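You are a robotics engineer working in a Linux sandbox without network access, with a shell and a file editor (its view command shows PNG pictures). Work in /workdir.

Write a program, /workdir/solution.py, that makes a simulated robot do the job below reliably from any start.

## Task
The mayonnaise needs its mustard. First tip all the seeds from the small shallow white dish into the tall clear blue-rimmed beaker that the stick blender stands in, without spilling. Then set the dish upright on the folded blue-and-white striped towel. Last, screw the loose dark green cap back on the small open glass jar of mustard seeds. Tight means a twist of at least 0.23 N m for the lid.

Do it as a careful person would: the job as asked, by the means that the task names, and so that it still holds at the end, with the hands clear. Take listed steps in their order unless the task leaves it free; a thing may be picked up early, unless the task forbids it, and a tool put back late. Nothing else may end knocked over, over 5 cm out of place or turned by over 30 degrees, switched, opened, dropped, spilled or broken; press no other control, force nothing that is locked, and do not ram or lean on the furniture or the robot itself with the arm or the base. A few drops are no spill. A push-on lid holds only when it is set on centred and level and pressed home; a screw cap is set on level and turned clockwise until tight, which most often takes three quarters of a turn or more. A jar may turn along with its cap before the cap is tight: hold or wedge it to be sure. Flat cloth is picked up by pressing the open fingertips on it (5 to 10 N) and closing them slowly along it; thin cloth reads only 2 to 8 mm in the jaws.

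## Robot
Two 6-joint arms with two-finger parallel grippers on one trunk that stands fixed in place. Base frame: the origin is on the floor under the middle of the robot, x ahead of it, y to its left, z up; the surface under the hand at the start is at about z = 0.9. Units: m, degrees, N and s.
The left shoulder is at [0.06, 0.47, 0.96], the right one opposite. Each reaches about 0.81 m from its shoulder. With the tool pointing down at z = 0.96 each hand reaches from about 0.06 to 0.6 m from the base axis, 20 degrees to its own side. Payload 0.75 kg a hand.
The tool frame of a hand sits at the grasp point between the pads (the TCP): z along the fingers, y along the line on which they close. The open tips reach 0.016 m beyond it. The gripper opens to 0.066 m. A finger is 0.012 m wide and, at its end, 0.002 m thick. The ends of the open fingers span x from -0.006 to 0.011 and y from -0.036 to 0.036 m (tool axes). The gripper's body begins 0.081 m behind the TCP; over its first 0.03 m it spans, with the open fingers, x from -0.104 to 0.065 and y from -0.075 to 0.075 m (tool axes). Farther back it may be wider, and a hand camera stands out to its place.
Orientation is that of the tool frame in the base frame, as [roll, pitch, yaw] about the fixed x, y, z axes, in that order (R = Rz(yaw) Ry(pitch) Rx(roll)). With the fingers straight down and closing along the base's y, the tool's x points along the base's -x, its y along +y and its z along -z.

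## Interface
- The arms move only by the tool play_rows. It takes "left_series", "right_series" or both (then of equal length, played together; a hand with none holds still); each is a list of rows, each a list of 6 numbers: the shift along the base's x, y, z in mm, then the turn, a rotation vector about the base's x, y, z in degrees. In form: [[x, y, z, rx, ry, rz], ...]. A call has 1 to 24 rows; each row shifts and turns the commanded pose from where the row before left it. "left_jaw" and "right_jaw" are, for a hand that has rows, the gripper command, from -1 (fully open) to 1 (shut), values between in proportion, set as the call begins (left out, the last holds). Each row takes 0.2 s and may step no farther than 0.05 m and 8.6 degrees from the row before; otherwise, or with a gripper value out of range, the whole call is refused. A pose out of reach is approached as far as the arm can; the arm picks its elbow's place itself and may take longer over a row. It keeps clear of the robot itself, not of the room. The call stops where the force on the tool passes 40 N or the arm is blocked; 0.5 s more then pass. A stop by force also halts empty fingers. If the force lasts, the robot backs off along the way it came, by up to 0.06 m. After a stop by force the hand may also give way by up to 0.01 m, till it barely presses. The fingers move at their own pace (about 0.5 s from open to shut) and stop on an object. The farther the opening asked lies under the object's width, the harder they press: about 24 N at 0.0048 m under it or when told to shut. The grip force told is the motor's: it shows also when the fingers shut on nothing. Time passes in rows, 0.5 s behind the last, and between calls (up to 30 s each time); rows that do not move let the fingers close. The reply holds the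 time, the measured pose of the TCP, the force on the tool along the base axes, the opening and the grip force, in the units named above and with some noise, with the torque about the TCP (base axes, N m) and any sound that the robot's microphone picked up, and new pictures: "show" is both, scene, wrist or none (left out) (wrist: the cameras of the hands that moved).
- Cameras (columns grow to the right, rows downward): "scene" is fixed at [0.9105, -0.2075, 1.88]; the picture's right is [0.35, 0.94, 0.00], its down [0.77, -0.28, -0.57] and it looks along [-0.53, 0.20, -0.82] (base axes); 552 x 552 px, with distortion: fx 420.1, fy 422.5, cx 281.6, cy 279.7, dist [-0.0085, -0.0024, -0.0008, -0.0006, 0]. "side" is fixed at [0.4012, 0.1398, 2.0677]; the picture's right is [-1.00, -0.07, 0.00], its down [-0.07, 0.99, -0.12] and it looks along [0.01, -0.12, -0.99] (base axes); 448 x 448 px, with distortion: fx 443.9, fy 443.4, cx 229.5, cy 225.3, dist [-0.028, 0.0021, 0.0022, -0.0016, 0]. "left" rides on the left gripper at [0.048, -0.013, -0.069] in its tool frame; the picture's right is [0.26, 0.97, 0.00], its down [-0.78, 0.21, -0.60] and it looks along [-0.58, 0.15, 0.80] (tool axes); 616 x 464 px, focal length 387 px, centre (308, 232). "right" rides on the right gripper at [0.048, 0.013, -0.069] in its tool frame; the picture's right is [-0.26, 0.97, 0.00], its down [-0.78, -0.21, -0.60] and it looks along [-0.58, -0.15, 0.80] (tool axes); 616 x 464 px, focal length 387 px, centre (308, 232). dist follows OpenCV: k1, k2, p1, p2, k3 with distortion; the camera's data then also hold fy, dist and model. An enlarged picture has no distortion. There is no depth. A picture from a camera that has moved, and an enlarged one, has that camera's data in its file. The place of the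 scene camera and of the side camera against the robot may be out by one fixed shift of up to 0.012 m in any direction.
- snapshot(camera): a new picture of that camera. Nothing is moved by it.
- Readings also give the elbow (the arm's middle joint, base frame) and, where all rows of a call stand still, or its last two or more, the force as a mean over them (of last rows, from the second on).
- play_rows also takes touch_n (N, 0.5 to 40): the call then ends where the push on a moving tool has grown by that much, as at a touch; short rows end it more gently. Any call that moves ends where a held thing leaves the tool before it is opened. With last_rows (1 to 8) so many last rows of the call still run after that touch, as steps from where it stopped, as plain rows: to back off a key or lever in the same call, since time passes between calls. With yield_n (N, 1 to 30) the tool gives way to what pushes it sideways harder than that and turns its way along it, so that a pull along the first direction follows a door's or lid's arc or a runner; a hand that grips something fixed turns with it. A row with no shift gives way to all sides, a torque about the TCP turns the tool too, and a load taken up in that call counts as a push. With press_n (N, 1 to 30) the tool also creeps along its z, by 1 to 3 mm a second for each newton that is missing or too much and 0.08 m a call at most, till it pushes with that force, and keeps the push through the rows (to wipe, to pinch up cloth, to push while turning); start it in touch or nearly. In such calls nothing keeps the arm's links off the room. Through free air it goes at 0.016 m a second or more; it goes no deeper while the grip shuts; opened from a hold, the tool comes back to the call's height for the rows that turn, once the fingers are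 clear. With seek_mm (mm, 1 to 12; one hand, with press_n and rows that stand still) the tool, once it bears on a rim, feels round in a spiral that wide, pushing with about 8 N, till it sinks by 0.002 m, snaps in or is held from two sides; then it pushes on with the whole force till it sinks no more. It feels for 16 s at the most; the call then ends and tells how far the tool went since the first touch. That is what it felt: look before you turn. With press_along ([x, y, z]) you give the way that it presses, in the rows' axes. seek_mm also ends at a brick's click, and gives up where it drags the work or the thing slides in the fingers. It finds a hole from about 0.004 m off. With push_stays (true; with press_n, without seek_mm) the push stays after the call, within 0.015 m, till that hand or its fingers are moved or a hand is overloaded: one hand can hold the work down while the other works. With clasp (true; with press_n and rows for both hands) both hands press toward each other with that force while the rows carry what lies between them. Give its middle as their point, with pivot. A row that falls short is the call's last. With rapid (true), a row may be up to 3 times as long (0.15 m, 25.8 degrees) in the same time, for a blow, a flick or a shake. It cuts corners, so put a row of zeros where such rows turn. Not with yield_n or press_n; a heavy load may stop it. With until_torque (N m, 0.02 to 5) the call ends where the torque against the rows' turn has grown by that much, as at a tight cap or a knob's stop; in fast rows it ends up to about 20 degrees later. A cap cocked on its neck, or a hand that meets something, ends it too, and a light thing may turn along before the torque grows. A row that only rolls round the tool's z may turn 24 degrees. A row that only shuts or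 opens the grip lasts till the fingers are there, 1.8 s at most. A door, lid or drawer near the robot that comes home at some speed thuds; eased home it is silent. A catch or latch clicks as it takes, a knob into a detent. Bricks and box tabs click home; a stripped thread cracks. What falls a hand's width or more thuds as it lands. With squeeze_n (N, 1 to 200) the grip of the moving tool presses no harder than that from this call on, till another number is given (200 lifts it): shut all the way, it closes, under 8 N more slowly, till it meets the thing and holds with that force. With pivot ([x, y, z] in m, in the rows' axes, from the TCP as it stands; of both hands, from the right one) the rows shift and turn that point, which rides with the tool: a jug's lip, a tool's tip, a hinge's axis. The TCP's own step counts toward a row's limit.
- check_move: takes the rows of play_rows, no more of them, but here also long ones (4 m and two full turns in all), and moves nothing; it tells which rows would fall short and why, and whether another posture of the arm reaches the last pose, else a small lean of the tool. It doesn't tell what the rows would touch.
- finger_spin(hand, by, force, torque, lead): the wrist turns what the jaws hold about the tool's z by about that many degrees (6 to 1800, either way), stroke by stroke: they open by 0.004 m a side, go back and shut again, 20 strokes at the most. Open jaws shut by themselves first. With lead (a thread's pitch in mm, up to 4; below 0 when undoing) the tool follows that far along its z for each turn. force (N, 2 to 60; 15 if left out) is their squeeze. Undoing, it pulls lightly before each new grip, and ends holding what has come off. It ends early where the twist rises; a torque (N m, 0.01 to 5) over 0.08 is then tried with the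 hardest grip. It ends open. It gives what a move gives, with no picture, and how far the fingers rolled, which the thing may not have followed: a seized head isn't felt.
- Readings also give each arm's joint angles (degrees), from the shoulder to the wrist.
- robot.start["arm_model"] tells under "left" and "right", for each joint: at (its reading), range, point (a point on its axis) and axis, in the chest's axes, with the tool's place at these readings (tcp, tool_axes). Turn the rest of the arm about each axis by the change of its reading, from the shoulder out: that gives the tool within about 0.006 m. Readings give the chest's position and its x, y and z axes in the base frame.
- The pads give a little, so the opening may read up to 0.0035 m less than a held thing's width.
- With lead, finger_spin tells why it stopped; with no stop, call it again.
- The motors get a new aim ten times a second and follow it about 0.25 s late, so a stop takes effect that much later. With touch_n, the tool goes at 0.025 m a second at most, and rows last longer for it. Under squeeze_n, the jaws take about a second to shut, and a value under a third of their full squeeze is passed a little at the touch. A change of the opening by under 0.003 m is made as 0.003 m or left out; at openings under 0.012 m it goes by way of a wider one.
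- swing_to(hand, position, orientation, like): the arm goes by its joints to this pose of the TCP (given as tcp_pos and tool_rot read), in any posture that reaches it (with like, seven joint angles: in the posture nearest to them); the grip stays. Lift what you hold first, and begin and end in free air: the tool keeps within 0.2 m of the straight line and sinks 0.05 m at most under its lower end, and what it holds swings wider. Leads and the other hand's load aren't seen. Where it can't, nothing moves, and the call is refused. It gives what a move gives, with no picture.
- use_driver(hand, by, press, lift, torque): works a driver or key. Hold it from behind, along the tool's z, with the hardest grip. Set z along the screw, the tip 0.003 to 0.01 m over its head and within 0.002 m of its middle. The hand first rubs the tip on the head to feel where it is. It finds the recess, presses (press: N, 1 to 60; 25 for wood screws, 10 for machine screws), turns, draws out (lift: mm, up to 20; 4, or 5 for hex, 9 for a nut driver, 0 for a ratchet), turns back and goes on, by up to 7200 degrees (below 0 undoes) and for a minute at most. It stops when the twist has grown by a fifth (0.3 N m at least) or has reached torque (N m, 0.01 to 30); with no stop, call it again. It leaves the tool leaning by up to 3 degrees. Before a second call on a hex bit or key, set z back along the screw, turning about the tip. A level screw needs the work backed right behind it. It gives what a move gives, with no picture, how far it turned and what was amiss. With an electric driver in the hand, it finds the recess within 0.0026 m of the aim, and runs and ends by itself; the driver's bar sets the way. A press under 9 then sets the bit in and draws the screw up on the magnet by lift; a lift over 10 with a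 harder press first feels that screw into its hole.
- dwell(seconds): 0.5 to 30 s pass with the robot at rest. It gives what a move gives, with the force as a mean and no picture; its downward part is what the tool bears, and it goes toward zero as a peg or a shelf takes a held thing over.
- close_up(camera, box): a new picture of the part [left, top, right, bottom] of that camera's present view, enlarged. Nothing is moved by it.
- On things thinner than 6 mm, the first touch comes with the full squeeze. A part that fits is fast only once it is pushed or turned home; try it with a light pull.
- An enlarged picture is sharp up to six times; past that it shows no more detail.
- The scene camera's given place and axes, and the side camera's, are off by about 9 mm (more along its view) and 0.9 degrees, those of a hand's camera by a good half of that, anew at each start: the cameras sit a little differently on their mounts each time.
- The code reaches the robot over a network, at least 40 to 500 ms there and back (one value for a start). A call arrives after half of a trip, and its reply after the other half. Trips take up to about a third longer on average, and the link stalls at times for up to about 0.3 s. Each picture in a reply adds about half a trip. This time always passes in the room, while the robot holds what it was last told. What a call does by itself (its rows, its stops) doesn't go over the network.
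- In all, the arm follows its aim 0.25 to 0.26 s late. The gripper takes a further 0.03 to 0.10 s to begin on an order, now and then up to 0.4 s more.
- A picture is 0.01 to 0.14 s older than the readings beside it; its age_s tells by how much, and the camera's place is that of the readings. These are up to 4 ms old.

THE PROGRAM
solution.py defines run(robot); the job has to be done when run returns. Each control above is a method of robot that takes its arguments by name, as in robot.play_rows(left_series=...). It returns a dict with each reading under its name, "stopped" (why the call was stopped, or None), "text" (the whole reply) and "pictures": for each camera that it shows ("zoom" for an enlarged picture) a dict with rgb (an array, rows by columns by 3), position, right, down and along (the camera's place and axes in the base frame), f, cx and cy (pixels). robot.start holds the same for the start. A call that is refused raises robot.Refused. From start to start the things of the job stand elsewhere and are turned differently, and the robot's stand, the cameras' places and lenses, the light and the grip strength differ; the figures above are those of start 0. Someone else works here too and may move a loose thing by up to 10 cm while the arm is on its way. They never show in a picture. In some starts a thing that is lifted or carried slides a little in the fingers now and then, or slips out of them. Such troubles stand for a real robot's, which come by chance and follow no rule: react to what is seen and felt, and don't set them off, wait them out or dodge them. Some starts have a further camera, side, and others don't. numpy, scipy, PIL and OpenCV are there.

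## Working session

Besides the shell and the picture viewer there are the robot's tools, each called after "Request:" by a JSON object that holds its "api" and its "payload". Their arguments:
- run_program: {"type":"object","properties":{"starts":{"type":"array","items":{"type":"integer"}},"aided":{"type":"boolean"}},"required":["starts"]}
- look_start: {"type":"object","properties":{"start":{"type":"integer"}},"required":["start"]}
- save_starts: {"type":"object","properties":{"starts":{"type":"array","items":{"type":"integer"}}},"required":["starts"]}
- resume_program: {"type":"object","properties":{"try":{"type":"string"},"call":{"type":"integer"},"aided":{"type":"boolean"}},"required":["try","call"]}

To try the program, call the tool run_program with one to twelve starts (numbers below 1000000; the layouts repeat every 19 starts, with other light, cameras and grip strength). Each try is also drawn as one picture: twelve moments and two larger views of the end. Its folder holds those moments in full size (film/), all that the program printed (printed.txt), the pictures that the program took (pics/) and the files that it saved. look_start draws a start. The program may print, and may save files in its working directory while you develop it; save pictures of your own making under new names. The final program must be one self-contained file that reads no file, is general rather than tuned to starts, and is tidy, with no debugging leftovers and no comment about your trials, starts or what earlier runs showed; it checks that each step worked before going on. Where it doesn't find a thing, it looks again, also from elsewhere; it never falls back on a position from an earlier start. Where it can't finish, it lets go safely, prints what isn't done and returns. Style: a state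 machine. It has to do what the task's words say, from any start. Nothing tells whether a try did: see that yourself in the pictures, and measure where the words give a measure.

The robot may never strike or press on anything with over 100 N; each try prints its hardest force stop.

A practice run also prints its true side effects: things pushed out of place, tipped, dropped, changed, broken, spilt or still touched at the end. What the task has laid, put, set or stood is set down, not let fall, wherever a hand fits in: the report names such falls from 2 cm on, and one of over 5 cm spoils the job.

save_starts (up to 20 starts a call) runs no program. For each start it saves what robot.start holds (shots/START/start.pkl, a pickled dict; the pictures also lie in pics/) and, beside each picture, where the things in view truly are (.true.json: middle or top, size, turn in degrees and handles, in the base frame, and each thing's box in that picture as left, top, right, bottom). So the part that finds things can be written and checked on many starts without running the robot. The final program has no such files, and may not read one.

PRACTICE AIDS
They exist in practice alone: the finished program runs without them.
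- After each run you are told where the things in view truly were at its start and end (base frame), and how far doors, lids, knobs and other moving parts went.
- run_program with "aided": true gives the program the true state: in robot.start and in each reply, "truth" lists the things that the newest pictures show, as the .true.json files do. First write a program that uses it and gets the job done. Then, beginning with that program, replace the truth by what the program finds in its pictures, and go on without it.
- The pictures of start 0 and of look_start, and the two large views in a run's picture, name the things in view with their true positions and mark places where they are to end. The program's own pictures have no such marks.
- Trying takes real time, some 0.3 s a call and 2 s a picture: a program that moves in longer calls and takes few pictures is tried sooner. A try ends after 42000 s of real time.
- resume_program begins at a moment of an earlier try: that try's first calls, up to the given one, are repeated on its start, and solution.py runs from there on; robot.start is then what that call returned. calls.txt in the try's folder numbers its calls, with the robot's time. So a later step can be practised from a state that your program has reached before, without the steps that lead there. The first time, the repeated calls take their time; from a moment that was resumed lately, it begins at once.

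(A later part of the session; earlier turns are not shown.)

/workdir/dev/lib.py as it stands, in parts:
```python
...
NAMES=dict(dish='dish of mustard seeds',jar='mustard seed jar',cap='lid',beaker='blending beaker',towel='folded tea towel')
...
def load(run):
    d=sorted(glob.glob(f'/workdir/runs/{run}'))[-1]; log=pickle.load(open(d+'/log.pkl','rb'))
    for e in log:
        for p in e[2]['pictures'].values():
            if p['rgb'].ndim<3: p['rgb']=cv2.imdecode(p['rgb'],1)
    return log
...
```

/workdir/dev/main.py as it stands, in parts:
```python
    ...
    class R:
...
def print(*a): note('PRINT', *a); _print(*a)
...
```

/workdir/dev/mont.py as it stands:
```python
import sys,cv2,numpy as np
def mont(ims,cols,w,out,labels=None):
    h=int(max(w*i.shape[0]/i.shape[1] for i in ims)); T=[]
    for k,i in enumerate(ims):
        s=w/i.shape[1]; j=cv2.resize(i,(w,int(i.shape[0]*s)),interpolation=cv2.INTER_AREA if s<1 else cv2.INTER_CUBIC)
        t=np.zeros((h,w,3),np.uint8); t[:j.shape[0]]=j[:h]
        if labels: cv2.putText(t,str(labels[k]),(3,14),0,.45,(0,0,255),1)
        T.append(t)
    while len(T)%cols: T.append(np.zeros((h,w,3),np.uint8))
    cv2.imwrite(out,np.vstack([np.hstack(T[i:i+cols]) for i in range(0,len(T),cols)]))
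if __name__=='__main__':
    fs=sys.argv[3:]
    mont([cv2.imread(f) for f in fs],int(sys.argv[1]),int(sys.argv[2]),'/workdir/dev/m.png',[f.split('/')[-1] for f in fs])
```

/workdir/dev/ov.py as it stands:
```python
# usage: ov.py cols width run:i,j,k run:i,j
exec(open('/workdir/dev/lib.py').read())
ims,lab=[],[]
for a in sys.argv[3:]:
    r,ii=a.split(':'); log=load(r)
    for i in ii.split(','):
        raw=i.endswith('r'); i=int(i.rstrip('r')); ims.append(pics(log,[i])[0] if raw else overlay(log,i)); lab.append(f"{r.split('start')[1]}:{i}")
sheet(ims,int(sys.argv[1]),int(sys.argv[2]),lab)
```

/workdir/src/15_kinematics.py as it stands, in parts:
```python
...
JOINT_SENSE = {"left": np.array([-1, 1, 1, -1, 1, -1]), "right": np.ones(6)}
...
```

Request:
{"api": "run_program", "payload": {"starts": [0,3,4,9], "aided": true}}

```text
start 0: the program ran to its end; ended at 553 s after 357 calls; force stops 2, the hardest at 44 N; side effects: mustard seed jar tipped; mustard seed jar was pushed out of place; picture: runs/016_start0/film.png
truly, at the start (base frame, m): dish of mustard seeds middle [0.485, 0.097, 0.915], turned 118.0 degrees; blending beaker middle [0.643, 0.228, 0.977], turned -90.0 degrees; folded tea towel middle [0.444, -0.195, 0.908], turned 80.0 degrees; mustard seed jar middle [0.314, 0.012, 0.95], turned 101.0 degrees; lid middle [0.42, 0.2, 0.909], turned -90.0 degrees; double base unit drawer middle [0.478, -0.337, 0.778], slid to 0.0 (shut 0.0, open 0.475); top drawer middle [0.479, 0.315, 0.78], slid to 0.0 (shut 0.0, open 0.475)
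truly, at the end (base frame, m): dish of mustard seeds middle [0.454, -0.191, 0.932], turned 98.0 degrees; blending beaker middle [0.643, 0.228, 0.977], turned -90.0 degrees; folded tea towel middle [0.444, -0.196, 0.908], turned 81.0 degrees; mustard seed jar middle [0.375, -0.059, 0.922], turned 44.0 degrees; lid middle [0.406, -0.092, 0.922], turned 44.0 degrees; double base unit drawer middle [0.478, -0.337, 0.778], slid to 0.0 (shut 0.0, open 0.475); milk jug middle [0.652, -0.143, 0.95], turned -70.0 degrees
truly, parts that move: double base unit drawer slides from 0 (shut) to 475 (open) mm: 0 at the start, 0 to 0 on the way, 0 at the end; top drawer slides from 0 (shut) to 475 (open) mm: 0 at the start, 0 to 0 on the way, 0 at the end; blender turbo key slides from 0 (shut) to 2 (open) mm: -0 at the start, -0 to -0 on the way, -0 at the end; blender on key slides from 0 (shut) to 2 (open) mm: -0 at the start, -0 to -0 on the way, -0 at the end; speed dial turns from 0 (shut) to 160 (open) degrees: 0 at the start, 0 to 0 on the way, 0 at the end; socket switch turns from -9 (shut) to 9 (open) degrees: 9 at the start, 9 to 9 on the way, 9 at the end; kitchen scale tare button slides from 0 (shut) to 2 (open) mm: -0 at the start, -0 to -0 on the way, -0 at the end
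CARRY_DISH: there is no way to pour with this grip
The cap is tightened with 0.36 N m after 264 degrees.
PARK: the right arm was stopped: stopped in row 7 (right hand): the force on the tool passed its limit at 40 N (the readings are from after the stop); the commanded pose is now the measured one
RECOVER: the right arm can't reach that far
RECOVER: the right arm can't reach that far
RECOVER: the right arm can't reach that far
RECOVER: the right arm can't reach that far
RECOVER: the right arm can't reach that far
RECOVER: the right arm can't reach that far
RECOVER: the right arm can't reach that far
RECOVER: the right arm can't reach that far
GIVE_UP: the right arm can't reach that far
GIVE_UP: the right arm was stopped: stopped in row 4 (right hand): the force on the tool passed its limit at 44 N (the readings are from after the stop); the commanded pose is now the measured one

start 3: the program ran to its end; ended at 484 s after 381 calls; force stops 0; side effects: none; picture: runs/016_start3/film.png
truly, at the start (base frame, m): dish of mustard seeds middle [0.478, 0.094, 0.915], turned -9.0 degrees; blending beaker middle [0.643, 0.278, 0.977], turned -90.0 degrees; folded tea towel middle [0.337, -0.087, 0.908], turned 43.0 degrees; mustard seed jar middle [0.334, 0.106, 0.95], turned 172.0 degrees; lid middle [0.42, 0.25, 0.909], turned -90.0 degrees; top drawer middle [0.479, 0.365, 0.78], slid to 0.0 (shut 0.0, open 0.475); blender turbo key middle [0.695, 0.296, 1.203], slid to -0.0 (shut 0.0, open 0.002); blender shaft middle [0.67, 0.287, 1.0], turned -70.0 degrees; blender on key middle [0.701, 0.298, 1.227], slid to -0.0 (shut 0.0, open 0.002); stick blender middle [0.719, 0.304, 1.171], turned -70.0 degrees; pestle middle [0.63, -0.62, 0.919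], turned -10.0 degrees
truly, at the end (base frame, m): dish of mustard seeds middle [0.337, -0.089, 0.932], turned -28.0 degrees; blending beaker middle [0.643, 0.278, 0.977], turned -90.0 degrees; folded tea towel middle [0.338, -0.087, 0.908], turned 43.0 degrees; mustard seed jar middle [0.339, 0.113, 0.95], turned 174.0 degrees; lid middle [0.405, 0.426, 0.909], turned 7.0 degrees; top drawer middle [0.479, 0.365, 0.78], slid to 0.0 (shut 0.0, open 0.475); blender turbo key middle [0.695, 0.296, 1.203], slid to -0.0 (shut 0.0, open 0.002); blender shaft middle [0.67, 0.287, 1.0], turned -70.0 degrees; blender on key middle [0.701, 0.298, 1.227], slid to -0.0 (shut 0.0, open 0.002); stick blender middle [0.719, 0.304, 1.171], turned -70.0 degrees; pestle middle [0.63, -0.62, 0.919], turned -10.0 degrees
truly, parts that move: top drawer slides from 0 (shut) to 475 (open) mm: 0 at the start, 0 to 0 on the way, 0 at the end; blender turbo key slides from 0 (shut) to 2 (open) mm: -0 at the start, -0 to -0 on the way, -0 at the end; blender on key slides from 0 (shut) to 2 (open) mm: -0 at the start, -0 to -0 on the way, -0 at the end; speed dial turns from 0 (shut) to 160 (open) degrees: 0 at the start, 0 to 0 on the way, 0 at the end; socket switch turns from -9 (shut) to 9 (open) degrees: 9 at the start, 9 to 9 on the way, 9 at the end; second drawer slides from 0 (shut) to 475 (open) mm: 0 at the start, 0 to 0 on the way, 0 at the end; double base unit drawer slides from 0 (shut) to 475 (open) mm: 0 at the start, 0 to 0 on the way, 0 at the end; third drawer slides from 0 (shut) to 475 (open) mm: 0 at the start, 0 to 0 on the way, 0 at the end
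Not done: screwing the cap tight.

start 4: the program ran to its end; ended at 290 s after 188 calls; force stops 0; side effects: tea towel tipped; tea towel on the floor; tea towel was pushed out of place; tea towel was dropped, not set down; picture: runs/016_start4/film.png
truly, at the start (base frame, m): dish of mustard seeds middle [0.44, 0.02, 0.915], turned 179.0 degrees; blending beaker middle [0.643, 0.228, 0.977], turned -90.0 degrees; folded tea towel middle [0.401, -0.237, 0.908], turned -152.0 degrees; mustard seed jar middle [0.484, 0.153, 0.95], turned -161.0 degrees; lid middle [0.42, 0.2, 0.909], turned -90.0 degrees; double base unit drawer middle [0.478, -0.337, 0.778], slid to 0.0 (shut 0.0, open 0.475); top drawer middle [0.479, 0.315, 0.78], slid to 0.0 (shut 0.0, open 0.475)
truly, at the end (base frame, m): dish of mustard seeds middle [0.123, -0.495, 0.015], turned 30.0 degrees; blending beaker middle [0.643, 0.228, 0.977], turned -90.0 degrees; folded tea towel middle [0.147, -0.396, 0.029], turned -20.0 degrees; mustard seed jar middle [0.484, 0.153, 0.95], turned -161.0 degrees; lid middle [0.42, 0.2, 0.909], turned -90.0 degrees; double base unit drawer middle [0.478, -0.337, 0.778], slid to -0.0 (shut 0.0, open 0.475)
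truly, parts that move: double base unit drawer slides from 0 (shut) to 475 (open) mm: 0 at the start, 0 to 0 on the way, -0 at the end; top drawer slides from 0 (shut) to 475 (open) mm: 0 at the start, 0 to 0 on the way, 0 at the end; blender turbo key slides from 0 (shut) to 2 (open) mm: -0 at the start, -0 to -0 on the way, -0 at the end; blender on key slides from 0 (shut) to 2 (open) mm: -0 at the start, -0 to -0 on the way, -0 at the end; speed dial turns from 0 (shut) to 160 (open) degrees: 0 at the start, 0 to 0 on the way, 0 at the end; socket switch turns from -9 (shut) to 9 (open) degrees: 9 at the start, 9 to 9 on the way, 9 at the end; second drawer slides from 0 (shut) to 475 (open) mm: 0 at the start, 0 to 0 on the way, 0 at the end; kitchen scale tare button slides from 0 (shut) to 2 (open) mm: -0 at the start, -0 to -0 on the way, -0 at the end
CARRY_DISH: there is no way to pour with this grip
HOLD_JAR: the right arm was stopped: stopped in row 6 (right hand): the arm was blocked (hand on something outside); the commanded pose is now the measured one
RECOVER: the right arm can't reach that far
RECOVER: the right arm can't reach that far
RECOVER: the right arm can't reach that far
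RECOVER: the right arm can't reach that far
RECOVER: the right arm can't reach that far
RECOVER: the right arm can't reach that far
RECOVER: the right arm can't reach that far
RECOVER: the right arm can't reach that far
GIVE_UP: the right arm can't reach that far
Not done: screwing the cap tight.

start 9: the program ran to its end; ended at 411 s after 215 calls; force stops 1, the hardest at 40 N; side effects: none; picture: runs/016_start9/film.png
truly, at the start (base frame, m): dish of mustard seeds middle [0.458, 0.095, 0.915], turned 97.0 degrees; blending beaker middle [0.643, 0.278, 0.977], turned -90.0 degrees; folded tea towel middle [0.387, -0.124, 0.908], turned 40.0 degrees; mustard seed jar middle [0.313, 0.206, 0.95], turned 139.0 degrees; lid middle [0.42, 0.25, 0.909], turned -90.0 degrees; top drawer middle [0.479, 0.365, 0.78], slid to 0.0 (shut 0.0, open 0.475); blender turbo key middle [0.695, 0.296, 1.203], slid to -0.0 (shut 0.0, open 0.002); blender shaft middle [0.67, 0.287, 1.0], turned -70.0 degrees; pestle middle [0.63, -0.62, 0.919], turned -10.0 degrees; blender on key middle [0.701, 0.298, 1.227], slid to -0.0 (shut 0.0, open 0.002); stick blender middle [0.719, 0.304, 1.171], turned -70.0 degrees
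truly, at the end (base frame, m): dish of mustard seeds middle [0.389, -0.126, 0.932], turned 115.0 degrees; blending beaker middle [0.643, 0.278, 0.977], turned -90.0 degrees; folded tea towel middle [0.387, -0.124, 0.908], turned 40.0 degrees; mustard seed jar middle [0.303, 0.212, 0.95], turned 139.0 degrees; lid middle [0.303, 0.212, 0.995], turned 74.0 degrees; blender turbo key middle [0.695, 0.296, 1.203], slid to -0.0 (shut 0.0, open 0.002); top drawer middle [0.479, 0.365, 0.78], slid to 0.0 (shut 0.0, open 0.475); blender on key middle [0.701, 0.298, 1.227], slid to -0.0 (shut 0.0, open 0.002); pestle middle [0.63, -0.62, 0.919], turned -10.0 degrees; blender shaft middle [0.67, 0.287, 1.0], turned -70.0 degrees; stick blender middle [0.719, 0.304, 1.171], turned -70.0 degrees
truly, parts that move: top drawer slides from 0 (shut) to 475 (open) mm: 0 at the start, 0 to 0 on the way, 0 at the end; blender turbo key slides from 0 (shut) to 2 (open) mm: -0 at the start, -0 to -0 on the way, -0 at the end; blender on key slides from 0 (shut) to 2 (open) mm: -0 at the start, -0 to -0 on the way, -0 at the end; speed dial turns from 0 (shut) to 160 (open) degrees: 0 at the start, 0 to 0 on the way, 0 at the end; socket switch turns from -9 (shut) to 9 (open) degrees: 9 at the start, 9 to 9 on the way, 9 at the end; second drawer slides from 0 (shut) to 475 (open) mm: 0 at the start, 0 to 0 on the way, 0 at the end; double base unit drawer slides from 0 (shut) to 475 (open) mm: 0 at the start, 0 to 0 on the way, 0 at the end; third drawer slides from 0 (shut) to 475 (open) mm: 0 at the start, 0 to 0 on the way, 0 at the end
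The cap is tightened with 0.44 N m after 276 degrees.
PARK: the right arm was stopped: stopped in row 16 (right hand): the force on the tool passed its limit at 40 N (the readings are from after the stop); the commanded pose is now the measured one
The seeds are in the beaker, the dish is on the towel and the cap is tight.
```

```bash
cd /workdir; cat > dev/calls.py <<'EOF'
# usage: calls.py run hand from to
exec(open('/workdir/dev/lib.py').read())
log=load(sys.argv[1]); h=sys.argv[2]
for i in range(int(sys.argv[3]),min(int(sys.argv[4])+1,len(log))):
    c,k,r,_=log[i]
    if h+'_series' in k: print(i,len(k[h+'_series']),np.sum(k[h+'_series'],0).round(),'->',r[h+'_tcp_pos'],(np.delete(r[h+'_joint angles'],2)*JOINT_SENSE[h]).round(),'F',np.round(r[h+'_contact_force']),'w',r[h+'_width'],'STOP' if r['stopped'] else '')
EOF
grep -v "^\[[0-9]*\] \(see\|  no\)" runs/016_start4/notes.txt | cut -c1-170 | head -42; grep -n "=====" runs/016_start0/notes.txt | tail -14 | head -5;  grep -n "=====" runs/016_start9/notes.txt | tail -5
```

```text
[0] ===== SURVEY t 0.000
[2] mount left 0.988
[4] mount right 0.988
[28] ===== PINCH_DISH t 22.100
[44] held dish m0.79 s0.33 w3.0 F27 depth 7.6 [0.449 0.021 0.915] tilt 2 | [0.442, 0.019, 0.916] yaw 179 tilt 2
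[44] ===== CARRY_DISH t 47.700
[46] held dish m0.88 s0.33 w3.0 F27 depth 7.5 [0.448 0.023 0.935] tilt 1 | [0.441, 0.021, 0.937] yaw 180 tilt 1
[48] PRINT CARRY_DISH: there is no way to pour with this grip
[48] ===== RECOVER t 49.900
[52] held dish m0.78 s0.37 w3.0 F27 depth 6.5 [0.431 0.418 0.962] tilt 1 | [0.425, 0.418, 0.964] yaw -140 tilt 0
[59] ===== PINCH_DISH t 70.700
[72] held dish m0.77 s0.28 w4.2 F30 depth 11.4 [0.429 0.42  0.914] tilt 0 | [0.426, 0.419, 0.918] yaw -140 tilt 8
[72] ===== CARRY_DISH t 92.000
[74] held dish m0.90 s0.28 w3.6 F28 depth 11.4 [0.427 0.42  0.943] tilt 1 | [0.423, 0.418, 0.943] yaw -141 tilt 2
[79] held dish m0.62 s0.34 w3.6 F28 depth 9.3 [0.612 0.182 1.069] tilt 2 | [0.605, 0.178, 1.07] yaw -112 tilt 2
[82] ===== POUR t 102.200
[87] held dish m0.64 s0.30 w3.6 F28 depth 9.8 [0.607 0.179 1.074] tilt 2 | [0.6, 0.176, 1.075] yaw -112 tilt 2
[88] ===== SET_DISH t 120.600
[89] held dish m0.57 s0.33 w3.6 F28 depth 9.6 [0.607 0.179 1.074] tilt 2 | [0.6, 0.176, 1.075] yaw -112 tilt 2
[93] held dish m0.90 s0.32 w3.6 F27 depth 10.0 [ 0.351 -0.002  0.953] tilt 0 | [0.344, -0.004, 0.954] yaw -151 tilt 2
[102] ===== PINCH_DISH t 142.700
[113] held dish m0.87 s0.32 w2.5 F33 depth 12.2 [0.339 0.004 0.916] tilt 2 | [0.344, -0.001, 0.916] yaw -150 tilt 3
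[113] ===== SET_DISH t 162.800
[115] held dish m0.84 s0.36 w2.4 F33 depth 11.4 [0.339 0.004 0.946] tilt 1 | [0.344, -0.002, 0.946] yaw -150 tilt 3
[120] held dish m0.89 s0.39 w2.4 F33 depth 11.0 [ 0.409 -0.234  0.97 ] tilt 1 | [0.414, -0.238, 0.97] yaw -170 tilt 2
[126] ===== CHECK_DISH t 179.200
[131] ===== HOLD_JAR t 187.900
[140] SOUND heard: thud
[147] SOUND heard: thud
[148] STOPPED play_rows stopped in row 6 (right hand): the arm was blocked (hand on something outside); the commanded pose is now the measured one
[148] PRINT HOLD_JAR: the right arm was stopped: stopped in row 6 (right hand): the arm was blocked (hand on something outside); the commanded pose is now the measured on
[148] ===== RECOVER t 228.700
[152] PRINT RECOVER: the right arm can't reach that far
[152] ===== RECOVER t 235.100
[156] PRINT RECOVER: the right arm can't reach that far
[156] ===== RECOVER t 241.500
[160] PRINT RECOVER: the right arm can't reach that far
[160] ===== RECOVER t 248.000
[164] PRINT RECOVER: the right arm can't reach that far
[164] ===== RECOVER t 254.200
[168] PRINT RECOVER: the right arm can't reach that far
[168] ===== RECOVER t 260.400
113:[239] ===== SCREW_CAP t 341.000
115:[249] ===== SCREW_CAP t 365.500
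118:[258] ===== TIGHTEN_CAP t 385.100
122:[274] ===== RELEASE_JAR t 412.200
123:[283] ===== PARK t 432.000
74:[176] ===== TIGHTEN_CAP t 326.600
78:[191] ===== RELEASE_JAR t 354.900
79:[195] ===== PARK t 366.900
82:[203] ===== RECOVER t 390.600
83:[209] ===== PARK t 407.800
```

```bash
cd /workdir; python dev/calls.py 016_start4 right 126 150 2>&1 | tail -30; echo; python dev/calls.py 016_start0 right 274 290 2>&1| tail; echo; python dev/calls.py 016_start9 right 191 210 2>&1 | tail -20
```

```text
126 7 [ 2.  0. 58.  0. -2. -0.] -> [0.3904, -0.2707, 0.9799] [14. 12. 98. 35. 83. 42.] F [ 1.  1. -8.] w 0.0174 
127 6 [0. 0. 0. 0. 0. 0.] -> [0.3905, -0.2706, 0.9814] [14. 11. 98. 35. 83. 42.] F [ 2.  0. -7.] w 0.066 
128 12 [-28.  38.  51. -21. -36.  30.] -> [0.3652, -0.2323, 1.0365] [37. -2. 97.  1. 73. 39.] F [10.  7.  1.] w 0.066 
130 13 [ -64. -246.  120.  -12.    7.   -2.] -> [0.3031, -0.4788, 1.1629] [  0. -20.  90.  -3. 108.   1.] F [ 2.  2. -6.] w 0.066 
132 24 [ 134.  586. -107.   88.  -12.  -62.] -> [0.4313, 0.1094, 1.052] [ 58.  34.  60.  -7.  27. 157.] F [ -9. -16.  -1.] w 0.066 
133 2 [0. 0. 0. 0. 0. 0.] -> [0.4313, 0.1098, 1.0524] [ 58.  34.  60.  -7.  27. 157.] F [ -7. -13.  -1.] w 0.066 
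135 24 [  -1.   -8.   -9.  -51. -123.   40.] -> [0.4391, 0.1136, 1.0242] [ 57.  34.  72. -29.   1. 101.] F [ 5. 19. -7.] w 0.066 
136 5 [ -1.  -4.  -1.  -6. -13.   1.] -> [0.4375, 0.1137, 1.0234] [ 57.  34.  73. -41.   1. 108.] F [ 3.  5. -7.] w 0.066 
137 24 [ 26. -42.  -1. -22. -38. -15.] -> [0.4646, 0.0706, 1.0382] [  61.   34.   80. -122.   32.  151.] F [ 6. 10.  0.] w 0.066 
138 20 [ 21. -46. -12. -25. -20. -16.] -> [0.4835, 0.0224, 1.0398] [  61.   36.   82. -120.   52.  121.] F [3. 2. 4.] w 0.066 
139 24 [   2. -230.  -41.  -28.   19.  -67.] -> [0.4856, -0.2037, 1.002] [ 55.  40.  79. -83.  99.  73.] F [1. 0. 3.] w 0.066 
140 24 [-191.  -76.  -36.  -15.   84.  -39.] -> [0.3137, -0.2848, 0.96] [ 55.  35.  91. -40. 125.  26.] F [12. 12.  2.] w 0.066 
141 1 [0. 0. 0. 0. 0. 0.] -> [0.3135, -0.2848, 0.9602] [ 56.  35.  91. -40. 125.  26.] F [ 9. 10.  3.] w 0.066 
142 24 [-62.  30. 142. -26.  30. -18.] -> [0.3133, -0.2849, 0.9605] [ 56.  35.  91. -40. 126.  26.] F [7. 9. 1.] w 0.066 
143 24 [ 32.  88. 130. -26.  34. -17.] -> [0.313, -0.2853, 0.9611] [ 56.  35.  91. -40. 126.  26.] F [11. 13.  2.] w 0.066 
144 24 [106. 103.  44. -27.  34. -11.] -> [0.3128, -0.2855, 0.9612] [ 56.  35.  91. -40. 126.  26.] F [ 9. 11.  2.] w 0.066 
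145 10 [30. 26. -7. -8.  9. -2.] -> [0.3127, -0.2856, 0.9613] [ 56.  35.  91. -40. 126.  26.] F [5. 9. 2.] w 0.066 
146 24 [ 73.  80. -84. -28.  32.   2.] -> [0.3136, -0.2857, 0.9619] [ 55.  35.  91. -40. 126.  25.] F [-0. -0.  6.] w 0.066 
147 24 [ -31.   49. -119.  -27.   30.   15.] -> [0.3146, -0.2855, 0.963] [ 55.  35.  91. -40. 126.  25.] F [ -9. -12.  14.] w 0.066 
148 24 [-126.   -4.  -65.  -20.   27.   28.] -> [0.3122, -0.2851, 0.9621] [ 57.  36.  93. -43. 126.  29.] F [3. 1. 5.] w 0.066 STOP

281 6 [0. 0. 0. 0. 0. 0.] -> [0.3211, 0.0016, 0.9596] [ 66.  19. 121.  19. -42. -11.] F [-5. -5.  3.] w 0.04 
282 6 [0. 0. 0. 0. 0. 0.] -> [0.3211, 0.0021, 0.96] [ 66.  19. 121.  19. -42. -11.] F [-4. -8.  4.] w 0.0659 
283 9 [-38. -54.  25.   1.  -1.   0.] -> [0.287, -0.0487, 0.9782] [ 68.   8. 134.  21. -45. -12.] F [ 8. 13. -6.] w 0.0659 
284 24 [  39. -402.  192.  -37.   70.  -42.] -> [0.3815, -0.1095, 1.0772] [ 49.  -7. 120.  33.  -2. -25.] F [-4.  4. -8.] w 0.0659 
285 3 [-8. -7.  5. -0.  2. -1.] -> [0.3816, -0.1103, 1.0786] [ 48.  -8. 120.  34.  -1. -26.] F [-0.  5. -7.] w 0.0659 
286 24 [-224.  -31.  154.   -8.   40.  -56.] -> [0.3814, -0.1106, 1.0806] [ 48.  -8. 120.  37.  -1. -29.] F [ 3.  7. -4.] w 0.0659 
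287 21 [-47. 141. 127.  13.  23. -49.] -> [0.3808, -0.1105, 1.0823] [ 49.  -8. 120.  43.  -2. -34.] F [8. 6. 0.] w 0.0659 
288 24 [135.  99. 161.  36.   2. -66.] -> [0.4942, -0.0091, 1.2229] [ 62.  45.  18. 116. -73. -85.] F [ -8. -16.  -7.] w 0.0659 
289 21 [ 26.  15.  97.  16. -33. -31.] -> [0.4945, -0.0094, 1.2243] [ 62.  45.  17. 116. -73. -85.] F [ -5. -10.  -3.] w 0.0659 
290 24 [-67.  77. -61. -14. -56. -28.] -> [0.4227, 0.0386, 1.1854] [ 69.  67.  16.  50. -83. -52.] F [ -7. -16.  -0.] w 0.0659 

193 6 [0. 0. 0. 0. 0. 0.] -> [0.3151, 0.2014, 0.9575] [ 69.  45.  72.  -1. -16.   1.] F [ 2.  5. -0.] w 0.0418 
194 6 [0. 0. 0. 0. 0. 0.] -> [0.3151, 0.2013, 0.9575] [ 69.  45.  72.  -1. -16.   1.] F [ 1. -1. -1.] w 0.066 
195 10 [-37. -65.  22.   1.   2.   3.] -> [0.2802, 0.1368, 0.9682] [ 69.  32.  95.  -8. -25.  10.] F [ 6. 17. -6.] w 0.066 
196 24 [ 164. -633.  138.  -37.   36. -107.] -> [0.4495, -0.493, 1.1252] [  13.   -2.   86.  147.  -87. -151.] F [15.  3.  4.] w 0.066 
197 6 [-96. -51.  17.   2.  10. -15.] -> [0.3533, -0.5464, 1.1459] [   4.  -10.   90.  150. -103. -153.] F [14.  2.  6.] w 0.066 
198 24 [-224.   17.   88.  -39.   25.  -89.] -> [0.3476, -0.5498, 1.1464] [   4.  -10.   90.  149. -104. -152.] F [12.  0.  6.] w 0.066 
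199 24 [ 45. 189.   6. -53.  14. -96.] -> [0.3467, -0.5499, 1.1457] [   4.  -10.   90.  149. -104. -152.] F [13.  2.  7.] w 0.066 
200 24 [220. -75. -18. -19. -11. -93.] -> [0.3461, -0.5508, 1.1459] [   4.  -10.   90.  149. -105. -151.] F [ 7. -1.  4.] w 0.066 
201 12 [ 38. -65.  54.  -0. -18. -22.] -> [0.3813, -0.6159, 1.2005] [  -8.   -2.   71.  149. -105. -139.] F [-12.   2. -10.] w 0.066 
202 24 [-48.  13. 180. -13. -58.  -2.] -> [0.3404, -0.605, 1.3792] [ -10.  -26.   73.  153.  -72. -120.] F [ 7. -3. 15.] w 0.066 
203 24 [-147.  187.  -79.  -45.   -9.   53.] -> [0.2565, -0.4669, 1.3975] [  97.  -53.  101.   80.  -97. -106.] F [-2. -2. -2.] w 0.066 STOP
206 4 [0. 0. 0. 0. 0. 0.] -> [0.2561, -0.4655, 1.3974] [  97.  -53.  101.   80.  -97. -106.] F [ 2. -0. -1.] w 0.066 
207 6 [0. 0. 0. 0. 0. 0.] -> [0.2561, -0.4655, 1.3975] [  97.  -53.  101.   80.  -97. -106.] F [ 2. -0. -1.] w 0.066 
208 24 [ 96. 212. -97. -72.  -8.  21.] -> [0.352, -0.2529, 1.297] [ 26. -28.  94.  24.  52. -32.] F [ -6.  -2. -11.] w 0.066 
209 17 [ -54. -216. -143.  -26.   66.  -48.] -> [0.2975, -0.4701, 1.1555] [ -2. -19.  91.   2. 110.  -1.] F [-7.  1. -9.] w 0.066 
```

View /workdir/runs/016_start4/film.png

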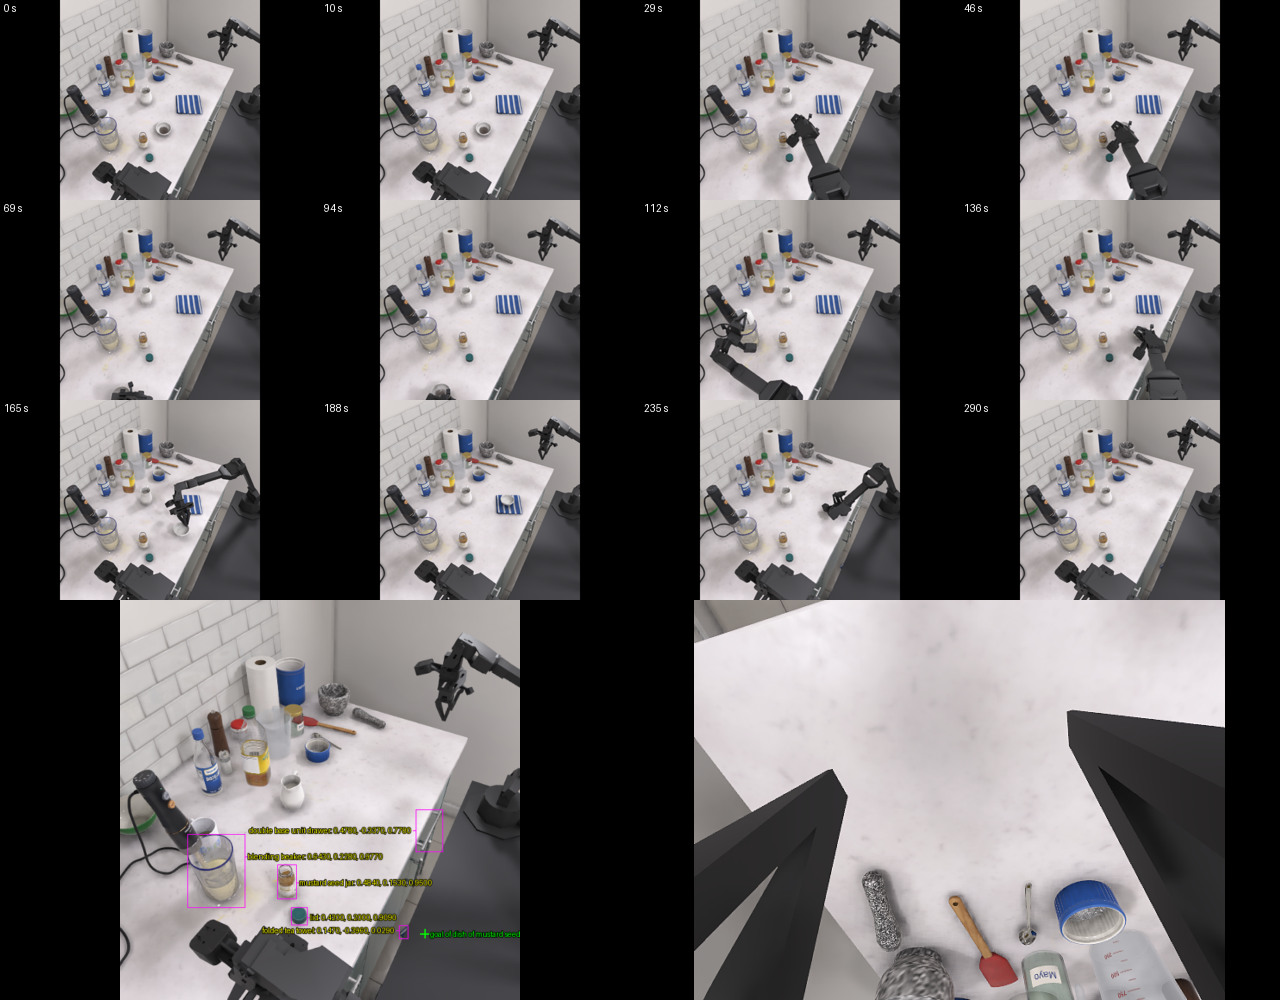

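```bash
cd /workdir; python - <<'EOF' 2>&1 | tail -40
exec(open('/workdir/dev/lib.py').read())
log=load('016_start4')
for i in (135,136,140,142):
    print(i,[l for l in log[i][2]['text'].split('\n') if not l.startswith(('left_','right_','chest','clock'))][:3], [k for k in log[i][2] if not k.startswith(('left_','right_'))])
EOF
grep -v "^\[[0-9]*\] \(see\|  no\)" runs/016_start3/notes.txt | cut -c1-170 | sed -n '/HOLD_JAR/,$p' | head -48
```

```text
135 ["right hand out of reach, approached as far as the arm can: row 15 (row 15: the arm can't take that pose from this posture; short by 0.001 m and 5.0 degrees)", "right joints allow a turn about the tool's z of: [110.0, -360.0]"] ['stopped', 'text', 'clock', 'right hand out of reach, approached as far as the arm can', "right joints allow a turn about the tool's z of", 'chest position', 'chest axes', 'truth', 'pictures']
136 ['right hand out of reach, approached as far as the arm can: row 2 (row 2: joint 6 at its end (1 is at the shoulder); short by 0.003 m and 6.0 degrees)', "right joints allow a turn about the tool's z of: [20.0, -360.0]"] ['stopped', 'text', 'clock', 'right hand out of reach, approached as far as the arm can', "right joints allow a turn about the tool's z of", 'chest position', 'chest axes', 'truth', 'pictures']
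140 ['right hand out of reach, approached as far as the arm can: row 20 (row 20: joint 5 at its end (1 is at the shoulder); short by 0.004 m and 2.0 degrees)', "right joints allow a turn about the tool's z of: [150.0, -190.0]", 'heard: thud'] ['stopped', 'text', 'clock', 'right hand out of reach, approached as far as the arm can', "right joints allow a turn about the tool's z of", 'chest position', 'chest axes', 'heard', 'truth', 'pictures']
142 ['right hand out of reach, approached as far as the arm can: row 1 (row 1: joint 5 at its end (1 is at the shoulder); short by 0.003 m and 0.0 degrees)', "right joints allow a turn about the tool's z of: [150.0, -190.0]"] ['stopped', 'text', 'clock', 'right hand out of reach, approached as far as the arm can', "right joints allow a turn about the tool's z of", 'chest position', 'chest axes', 'truth', 'pictures']
[78] ===== HOLD_JAR t 110.800
[92] ===== SIGHT_NECK t 143.100
[98] not on jar m0.72 s1.00 [-1.3 -3.7 79.2] tilt 1.6 turned 0 | true [ 86. 144.  -2.] tilt 0 rel yaw 97 jar yaw 173 tilt 0 z 0.952
[104] twist 0.03(97,173)
[104] ===== GRIP_CAP t 159.600
[117] held cap m1.00 s0.76 w37.9 F30 [ 1.6 -0.1 18.6] [0.423 0.246 0.936] tilt 1 | [0.419, 0.252, 0.936] yaw -90 tilt 0
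[117] ===== CARRY_CAP t 180.300
[121] held cap m0.97 s0.76 w37.9 F29 [ 1.5 -0.1 18.7] [0.337 0.101 1.024] tilt 0 | [0.335, 0.106, 1.025] yaw -30 tilt 0
[121] ===== CENTRE_CAP t 188.100
[124] cap at [ -0.2  -0.2 104.4] m0.97 tilt 0 in hand [ 1.6 -0.2 18.6] | true [ 0.  0. 99.] tilt 0 rel yaw 157 jar yaw 173 tilt 1 z 0.956
[125] mouth [2.5 4. ] clear 0.24 jar m0.74 s0.34 [-2.1 -1.8] z 0.9053
[129] cap at [  0.2  -0.2 103.3] m0.97 tilt 0 in hand [ 1.5 -0.2 18.6] | true [-2. -4. 98.] tilt 0 rel yaw 157 jar yaw 173 tilt 5 z 0.956
[130] mouth [ 3.4 -0.2] clear 0.24 jar m0.79 s0.35 [-3.3 -4.2] z 0.9071
[134] cap at [ -1.6  -1.2 102.6] m0.98 tilt 0 in hand [ 1.5 -0.2 18.6] | true [-5. -6. 97.] tilt 0 rel yaw 157 jar yaw 173 tilt 8 z 0.956
[135] mouth [-1.6  0.7] clear 0.23 jar m0.73 s0.36 [-1.8 -3.3] z 0.9089
[139] cap at [ -0.4  -0.4 105.9] m0.97 tilt 0 in hand [ 1.5 -0.2 18.6] | true [ -5.  -7. 100.] tilt 0 rel yaw 157 jar yaw 173 tilt 9 z 0.956
[140] mouth [-1.3  0. ] clear 0.19 jar m0.63 s0.36 [-1.6 -2.9] z 0.9104
[144] cap at [  0.1  -0.1 102.4] m0.97 tilt 0 in hand [ 1.5 -0.2 18.6] | true [-4. -6. 97.] tilt 0 rel yaw 157 jar yaw 173 tilt 9 z 0.956
[145] mouth [ 2.7 -1.6] clear 0.23 jar m0.71 s0.35 [-3.  -5.1] z 0.9076
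[149] cap at [  0.4  -0.7 103.5] m0.98 tilt 0 in hand [ 1.5 -0.2 18.6] | true [-6. -6. 97.] tilt 0 rel yaw 157 jar yaw 173 tilt 9 z 0.957
[150] mouth [-1.4  1.6] clear 0.22 jar m0.72 s0.36 [-1.8 -3.2] z 0.9101
[150] ===== SEAT_CAP t 218.400
[152] cap at [-0.8  2.6 96. ] m0.98 tilt 0 in hand [ 1.5 -0.2 18.6] | true [-4. -5. 91.] tilt 0 rel yaw 157 jar yaw 173 tilt 9 z 0.956
[154] cap at [ 0.4  0.8 95.3] m0.97 tilt 1 in hand [ 1.5 -0.2 18.6] | true [-5. -6. 91.] tilt 1 rel yaw 158 jar yaw 173 tilt 9 z 0.955
[155] ===== CENTRE_CAP t 225.800
[157] cap at [ -0.1  -0.3 102.8] m0.98 tilt 0 in hand [ 1.4 -0.1 18.6] | true [-5. -7. 98.] tilt 0 rel yaw 157 jar yaw 173 tilt 9 z 0.955
[158] mouth [ 0.9 -4.5] clear 0.18 jar m0.61 s0.39 [-0.7 -1. ] z 0.9132
[162] cap at [  0.6  -0.1 104. ] m0.97 tilt 0 in hand [ 1.5 -0.2 18.6] | true [-4. -4. 99.] tilt 0 rel yaw 157 jar yaw 173 tilt 10 z 0.956
[163] mouth [0.2 0.7] clear 0.23 jar m0.64 s0.36 [-2.2 -2.7] z 0.9072
[163] ===== SEAT_CAP t 232.700
[165] cap at [-0.8 -1.6 99.9] m0.97 tilt 1 in hand [ 1.5 -0.2 18.6] | true [-5. -6. 97.] tilt 1 rel yaw 157 jar yaw 173 tilt 12 z 0.953
[166] ===== CENTRE_CAP t 237.400
[169] cap at [  0.7   0.3 104. ] m0.97 tilt 0 in hand [ 1.5 -0.1 18.6] | true [ -3.  -4. 101.] tilt 0 rel yaw 157 jar yaw 173 tilt 12 z 0.954
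[170] mouth [ 1.1 -4.5] clear 0.24 jar m0.60 s0.40 [-1.6 -1.7] z 0.9130
[173] cap at [  0.1  -0.2 103.2] m0.98 tilt 0 in hand [ 1.5 -0.1 18.6] | true [ -2.  -1. 100.] tilt 0 rel yaw 157 jar yaw 173 tilt 12 z 0.954
[174] mouth [ 3.8 -4.3] clear 0.25 jar m0.56 s0.41 [-1.4 -1.6] z 0.9129
[178] cap at [  0.3   0.3 104. ] m0.99 tilt 0 in hand [ 1.5 -0.1 18.6] | true [ -3.   3. 100.] tilt 0 rel yaw 157 jar yaw 173 tilt 12 z 0.954
[179] mouth [1.1 6.5] clear 0.23 jar m0.67 s0.36 [-2.  -1.3] z 0.9058
[183] cap at [ -0.8  -2.5 102.3] m0.97 tilt 0 in hand [ 1.6 -0.2 18.5] | true [ -7.  -5. 100.] tilt 0 rel yaw 157 jar yaw 173 tilt 12 z 0.953
[184] mouth [-5.9 -4.1] clear 0.21 jar m0.64 s0.41 [-1.8 -1.6] z 0.9126
[188] cap at [  1.4   1.4 103.8] m0.99 tilt 1 in hand [ 1.5 -0.1 18.6] | true [ -2.   1. 100.] tilt 1 rel yaw 157 jar yaw 173 tilt 11 z 0.954
[189] mouth [ 3.6 -3.4] clear 0.24 jar m0.61 s0.41 [-1.6 -1.4] z 0.9121
[192] cap at [  0.5  -0.9 103.8] m0.98 tilt 0 in hand [ 1.5 -0.1 18.6] | true [ -2.   3. 100.] tilt 0 rel yaw 157 jar yaw 173 tilt 11 z 0.954
[193] mouth [ 3.2 -3.6] clear 0.24 jar m0.58 s0.41 [-1.4 -1.1] z 0.9127
[193] ===== SEAT_CAP t 265.100
[195] cap at [  0.4  -0.6 102.2] m0.98 tilt 1 in hand [ 1.5 -0.1 18.6] | true [ -1.   4. 100.] tilt 1 rel yaw 156 jar yaw 174 tilt 10 z 0.953
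[196] ===== CENTRE_CAP t 269.800
[199] cap at [  0.5   0.3 103.1] m1.00 tilt 0 in hand [ 1.4 -0.1 18.7] | true [ -9.   8. 102.] tilt 0 rel yaw 157 jar yaw 173 tilt 9 z 0.952
```

```bash
cd /workdir; python dev/calls.py 016_start3 right 78 93 2>&1 | tail -30; python - <<'EOF' 2>&1 | tail -40
exec(open('/workdir/dev/lib.py').read())
for run,ii in (('016_start3',(88,89,90,91,92,94,98,104,110,117,121,124,129)),('016_start9',(100,102,104,110,120,130,140,150,170,185,190))):
  log=load(run); J=None
  for i,e in enumerate(log):
    r=e[2]
    for t in r.get('truth') or []:
        if t['name']==NAMES['jar']: J=t
    if 'right_tcp_pos' in r: R=r
    if i in ii: print(i,R['clock'],R['right_tcp_pos'],R['right_tool_rot'],R['right_width'],R['right_contact_force'],J['centre'],J.get('tilt'))
EOF
python dev/ov.py 3 420 016_start3:98,100,125r
```

```text
79 22 [  12.  509. -103.   52.   16.  -21.] -> [0.3112, 0.0363, 1.0473] [55. 16. 84. 37. 44. 68.] F [-10. -16.  -3.] w 0.066 
81 24 [ -16.    2.    4.   -9. -114.   -7.] -> [0.2943, 0.0385, 1.0632] [ 74.  13. 111.  42. -42. -35.] F [3. 2. 6.] w 0.066 
82 4 [  2.   6. -41.  -4.   1.   0.] -> [0.2956, 0.0449, 1.0162] [ 74.  18. 111.  42. -42. -35.] F [-1. -4.  6.] w 0.066 
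83 5 [-4.  9.  6.  1. -0.  1.] -> [0.2924, 0.0512, 1.0193] [ 75.  19. 111.  40. -42. -34.] F [ -5. -14.   2.] w 0.066 
85 7 [  1.  -3. -42.  -5.  -0.  -1.] -> [0.2936, 0.0518, 0.9842] [ 75.  22. 111.  42. -42. -35.] F [2. 1. 5.] w 0.066 
86 5 [-1. -1. -2. -0. -0.  0.] -> [0.2915, 0.0513, 0.9813] [ 75.  22. 111.  40. -43. -34.] F [1. 4. 6.] w 0.066 
88 9 [45. 48. -2.  1.  1. -1.] -> [0.3349, 0.096, 0.9733] [ 71.  31.  97.  42. -37. -38.] F [ -7. -17.   3.] w 0.066 
89 5 [-2.  3. -2.  1. -0.  0.] -> [0.334, 0.0994, 0.9688] [ 71.  32.  96.  40. -37. -36.] F [ -5. -12.   5.] w 0.066 
90 5 [-1. -1. 20.  2. -0. -0.] -> [0.3345, 0.0986, 0.9687] [ 72.  32.  96.  41. -37. -37.] F [-2. -2. -5.] w 0.066 
91 6 [0. 0. 0. 0. 0. 0.] -> [0.3344, 0.0992, 0.9704] [ 72.  32.  96.  41. -37. -37.] F [-0. -2. -0.] w 0.0401 
92 6 [0. 0. 0. 0. 0. 0.] -> [0.3343, 0.0993, 0.9709] [ 72.  32.  96.  41. -37. -37.] F [ 1.  4. -1.] w 0.0396 
88 134.4 [0.3349, 0.096, 0.9733] [-144.0, 80.0, -96.0] 0.066 [-6.6, -17.1, 3.1] [0.334, 0.106, 0.95] 0
89 136.1 [0.334, 0.0994, 0.9688] [-142.8, 80.5, -94.1] 0.066 [-4.8, -12.2, 5.1] [0.334, 0.106, 0.95] 0
90 137.7 [0.3345, 0.0986, 0.9687] [-143.5, 80.3, -95.2] 0.066 [-1.8, -1.9, -5.4] [0.334, 0.106, 0.95] 0
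91 141.3 [0.3344, 0.0992, 0.9704] [-144.1, 80.6, -95.9] 0.0401 [-0.4, -2.5, -0.4] [0.335, 0.106, 0.951] 0
92 143.1 [0.3343, 0.0993, 0.9709] [-145.1, 80.7, -96.9] 0.0396 [1.2, 3.9, -1.0] [0.334, 0.106, 0.951] 0
94 143.1 [0.3343, 0.0993, 0.9709] [-145.1, 80.7, -96.9] 0.0396 [1.2, 3.9, -1.0] [0.334, 0.106, 0.95] 0
98 151.6 [0.3341, 0.0997, 0.9727] [-144.7, 80.9, -96.5] 0.0396 [1.3, 3.3, -0.3] [0.334, 0.106, 0.952] 0
104 159.6 [0.3336, 0.0998, 0.974] [-144.5, 81.1, -96.2] 0.0396 [0.7, 2.4, -3.0] [0.334, 0.106, 0.953] 0
110 170.1 [0.3338, 0.0998, 0.9751] [-144.2, 81.2, -96.0] 0.0396 [1.1, 2.7, -3.0] [0.334, 0.106, 0.954] 0
117 180.3 [0.3337, 0.1, 0.976] [-144.1, 81.3, -95.9] 0.0396 [0.3, 2.0, -3.5] [0.334, 0.106, 0.955] 0
121 188.1 [0.3337, 0.0998, 0.9766] [-144.0, 81.3, -95.8] 0.0396 [-0.2, 1.8, -2.4] [0.334, 0.106, 0.956] 1
124 191.8 [0.3337, 0.0998, 0.9768] [-144.0, 81.3, -95.7] 0.0396 [1.0, 2.6, -2.6] [0.334, 0.106, 0.956] 1
129 197.2 [0.3341, 0.0994, 0.9767] [-145.0, 81.4, -96.9] 0.0396 [0.5, -0.5, -2.1] [0.334, 0.106, 0.956] 5
100 171.6 [0.2942, 0.1392, 0.9711] [178.1, 79.1, -113.4] 0.066 [-4.3, -14.2, 2.7] [0.313, 0.206, 0.95] 0
102 176.2 [0.3372, 0.1967, 0.9644] [-172.2, 79.5, -107.4] 0.066 [-8.8, -18.8, 2.4] [0.314, 0.206, 0.95] 0
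104 182.0 [0.324, 0.1972, 0.9654] [174.0, 80.8, -118.3] 0.066 [-2.7, -10.0, 1.9] [0.314, 0.206, 0.95] 0
110 195.5 [0.32, 0.1985, 0.9576] [176.3, 79.2, -114.8] 0.0422 [-2.3, -8.7, 3.6] [0.308, 0.208, 0.95] 1
120 212.8 [0.3205, 0.199, 0.9576] [175.1, 79.3, -116.0] 0.0415 [-0.5, -3.5, 2.9] [0.308, 0.209, 0.95] 1
130 227.7 [0.3206, 0.1992, 0.9575] [174.8, 79.4, -116.3] 0.0415 [-0.2, -2.4, 2.6] [0.308, 0.209, 0.95] 0
140 249.3 [0.3206, 0.1994, 0.9575] [174.3, 79.5, -116.8] 0.0415 [-0.2, -0.7, 2.1] [0.308, 0.209, 0.95] 0
150 260.1 [0.3208, 0.1993, 0.9574] [174.6, 79.5, -116.5] 0.0415 [1.5, 1.9, 1.6] [0.308, 0.209, 0.95] 1
170 314.1 [0.3162, 0.2008, 0.9576] [173.8, 79.4, -117.1] 0.0413 [-0.1, 0.1, 2.1] [0.304, 0.211, 0.95] 2
185 343.6 [0.3153, 0.2017, 0.9579] [175.9, 79.4, -114.8] 0.0413 [-0.3, -0.4, -0.3] [0.303, 0.211, 0.951] 1
190 352.9 [0.3153, 0.2014, 0.9576] [176.0, 79.4, -114.8] 0.0413 [1.2, 3.4, 0.4] [0.303, 0.211, 0.95] 1
```

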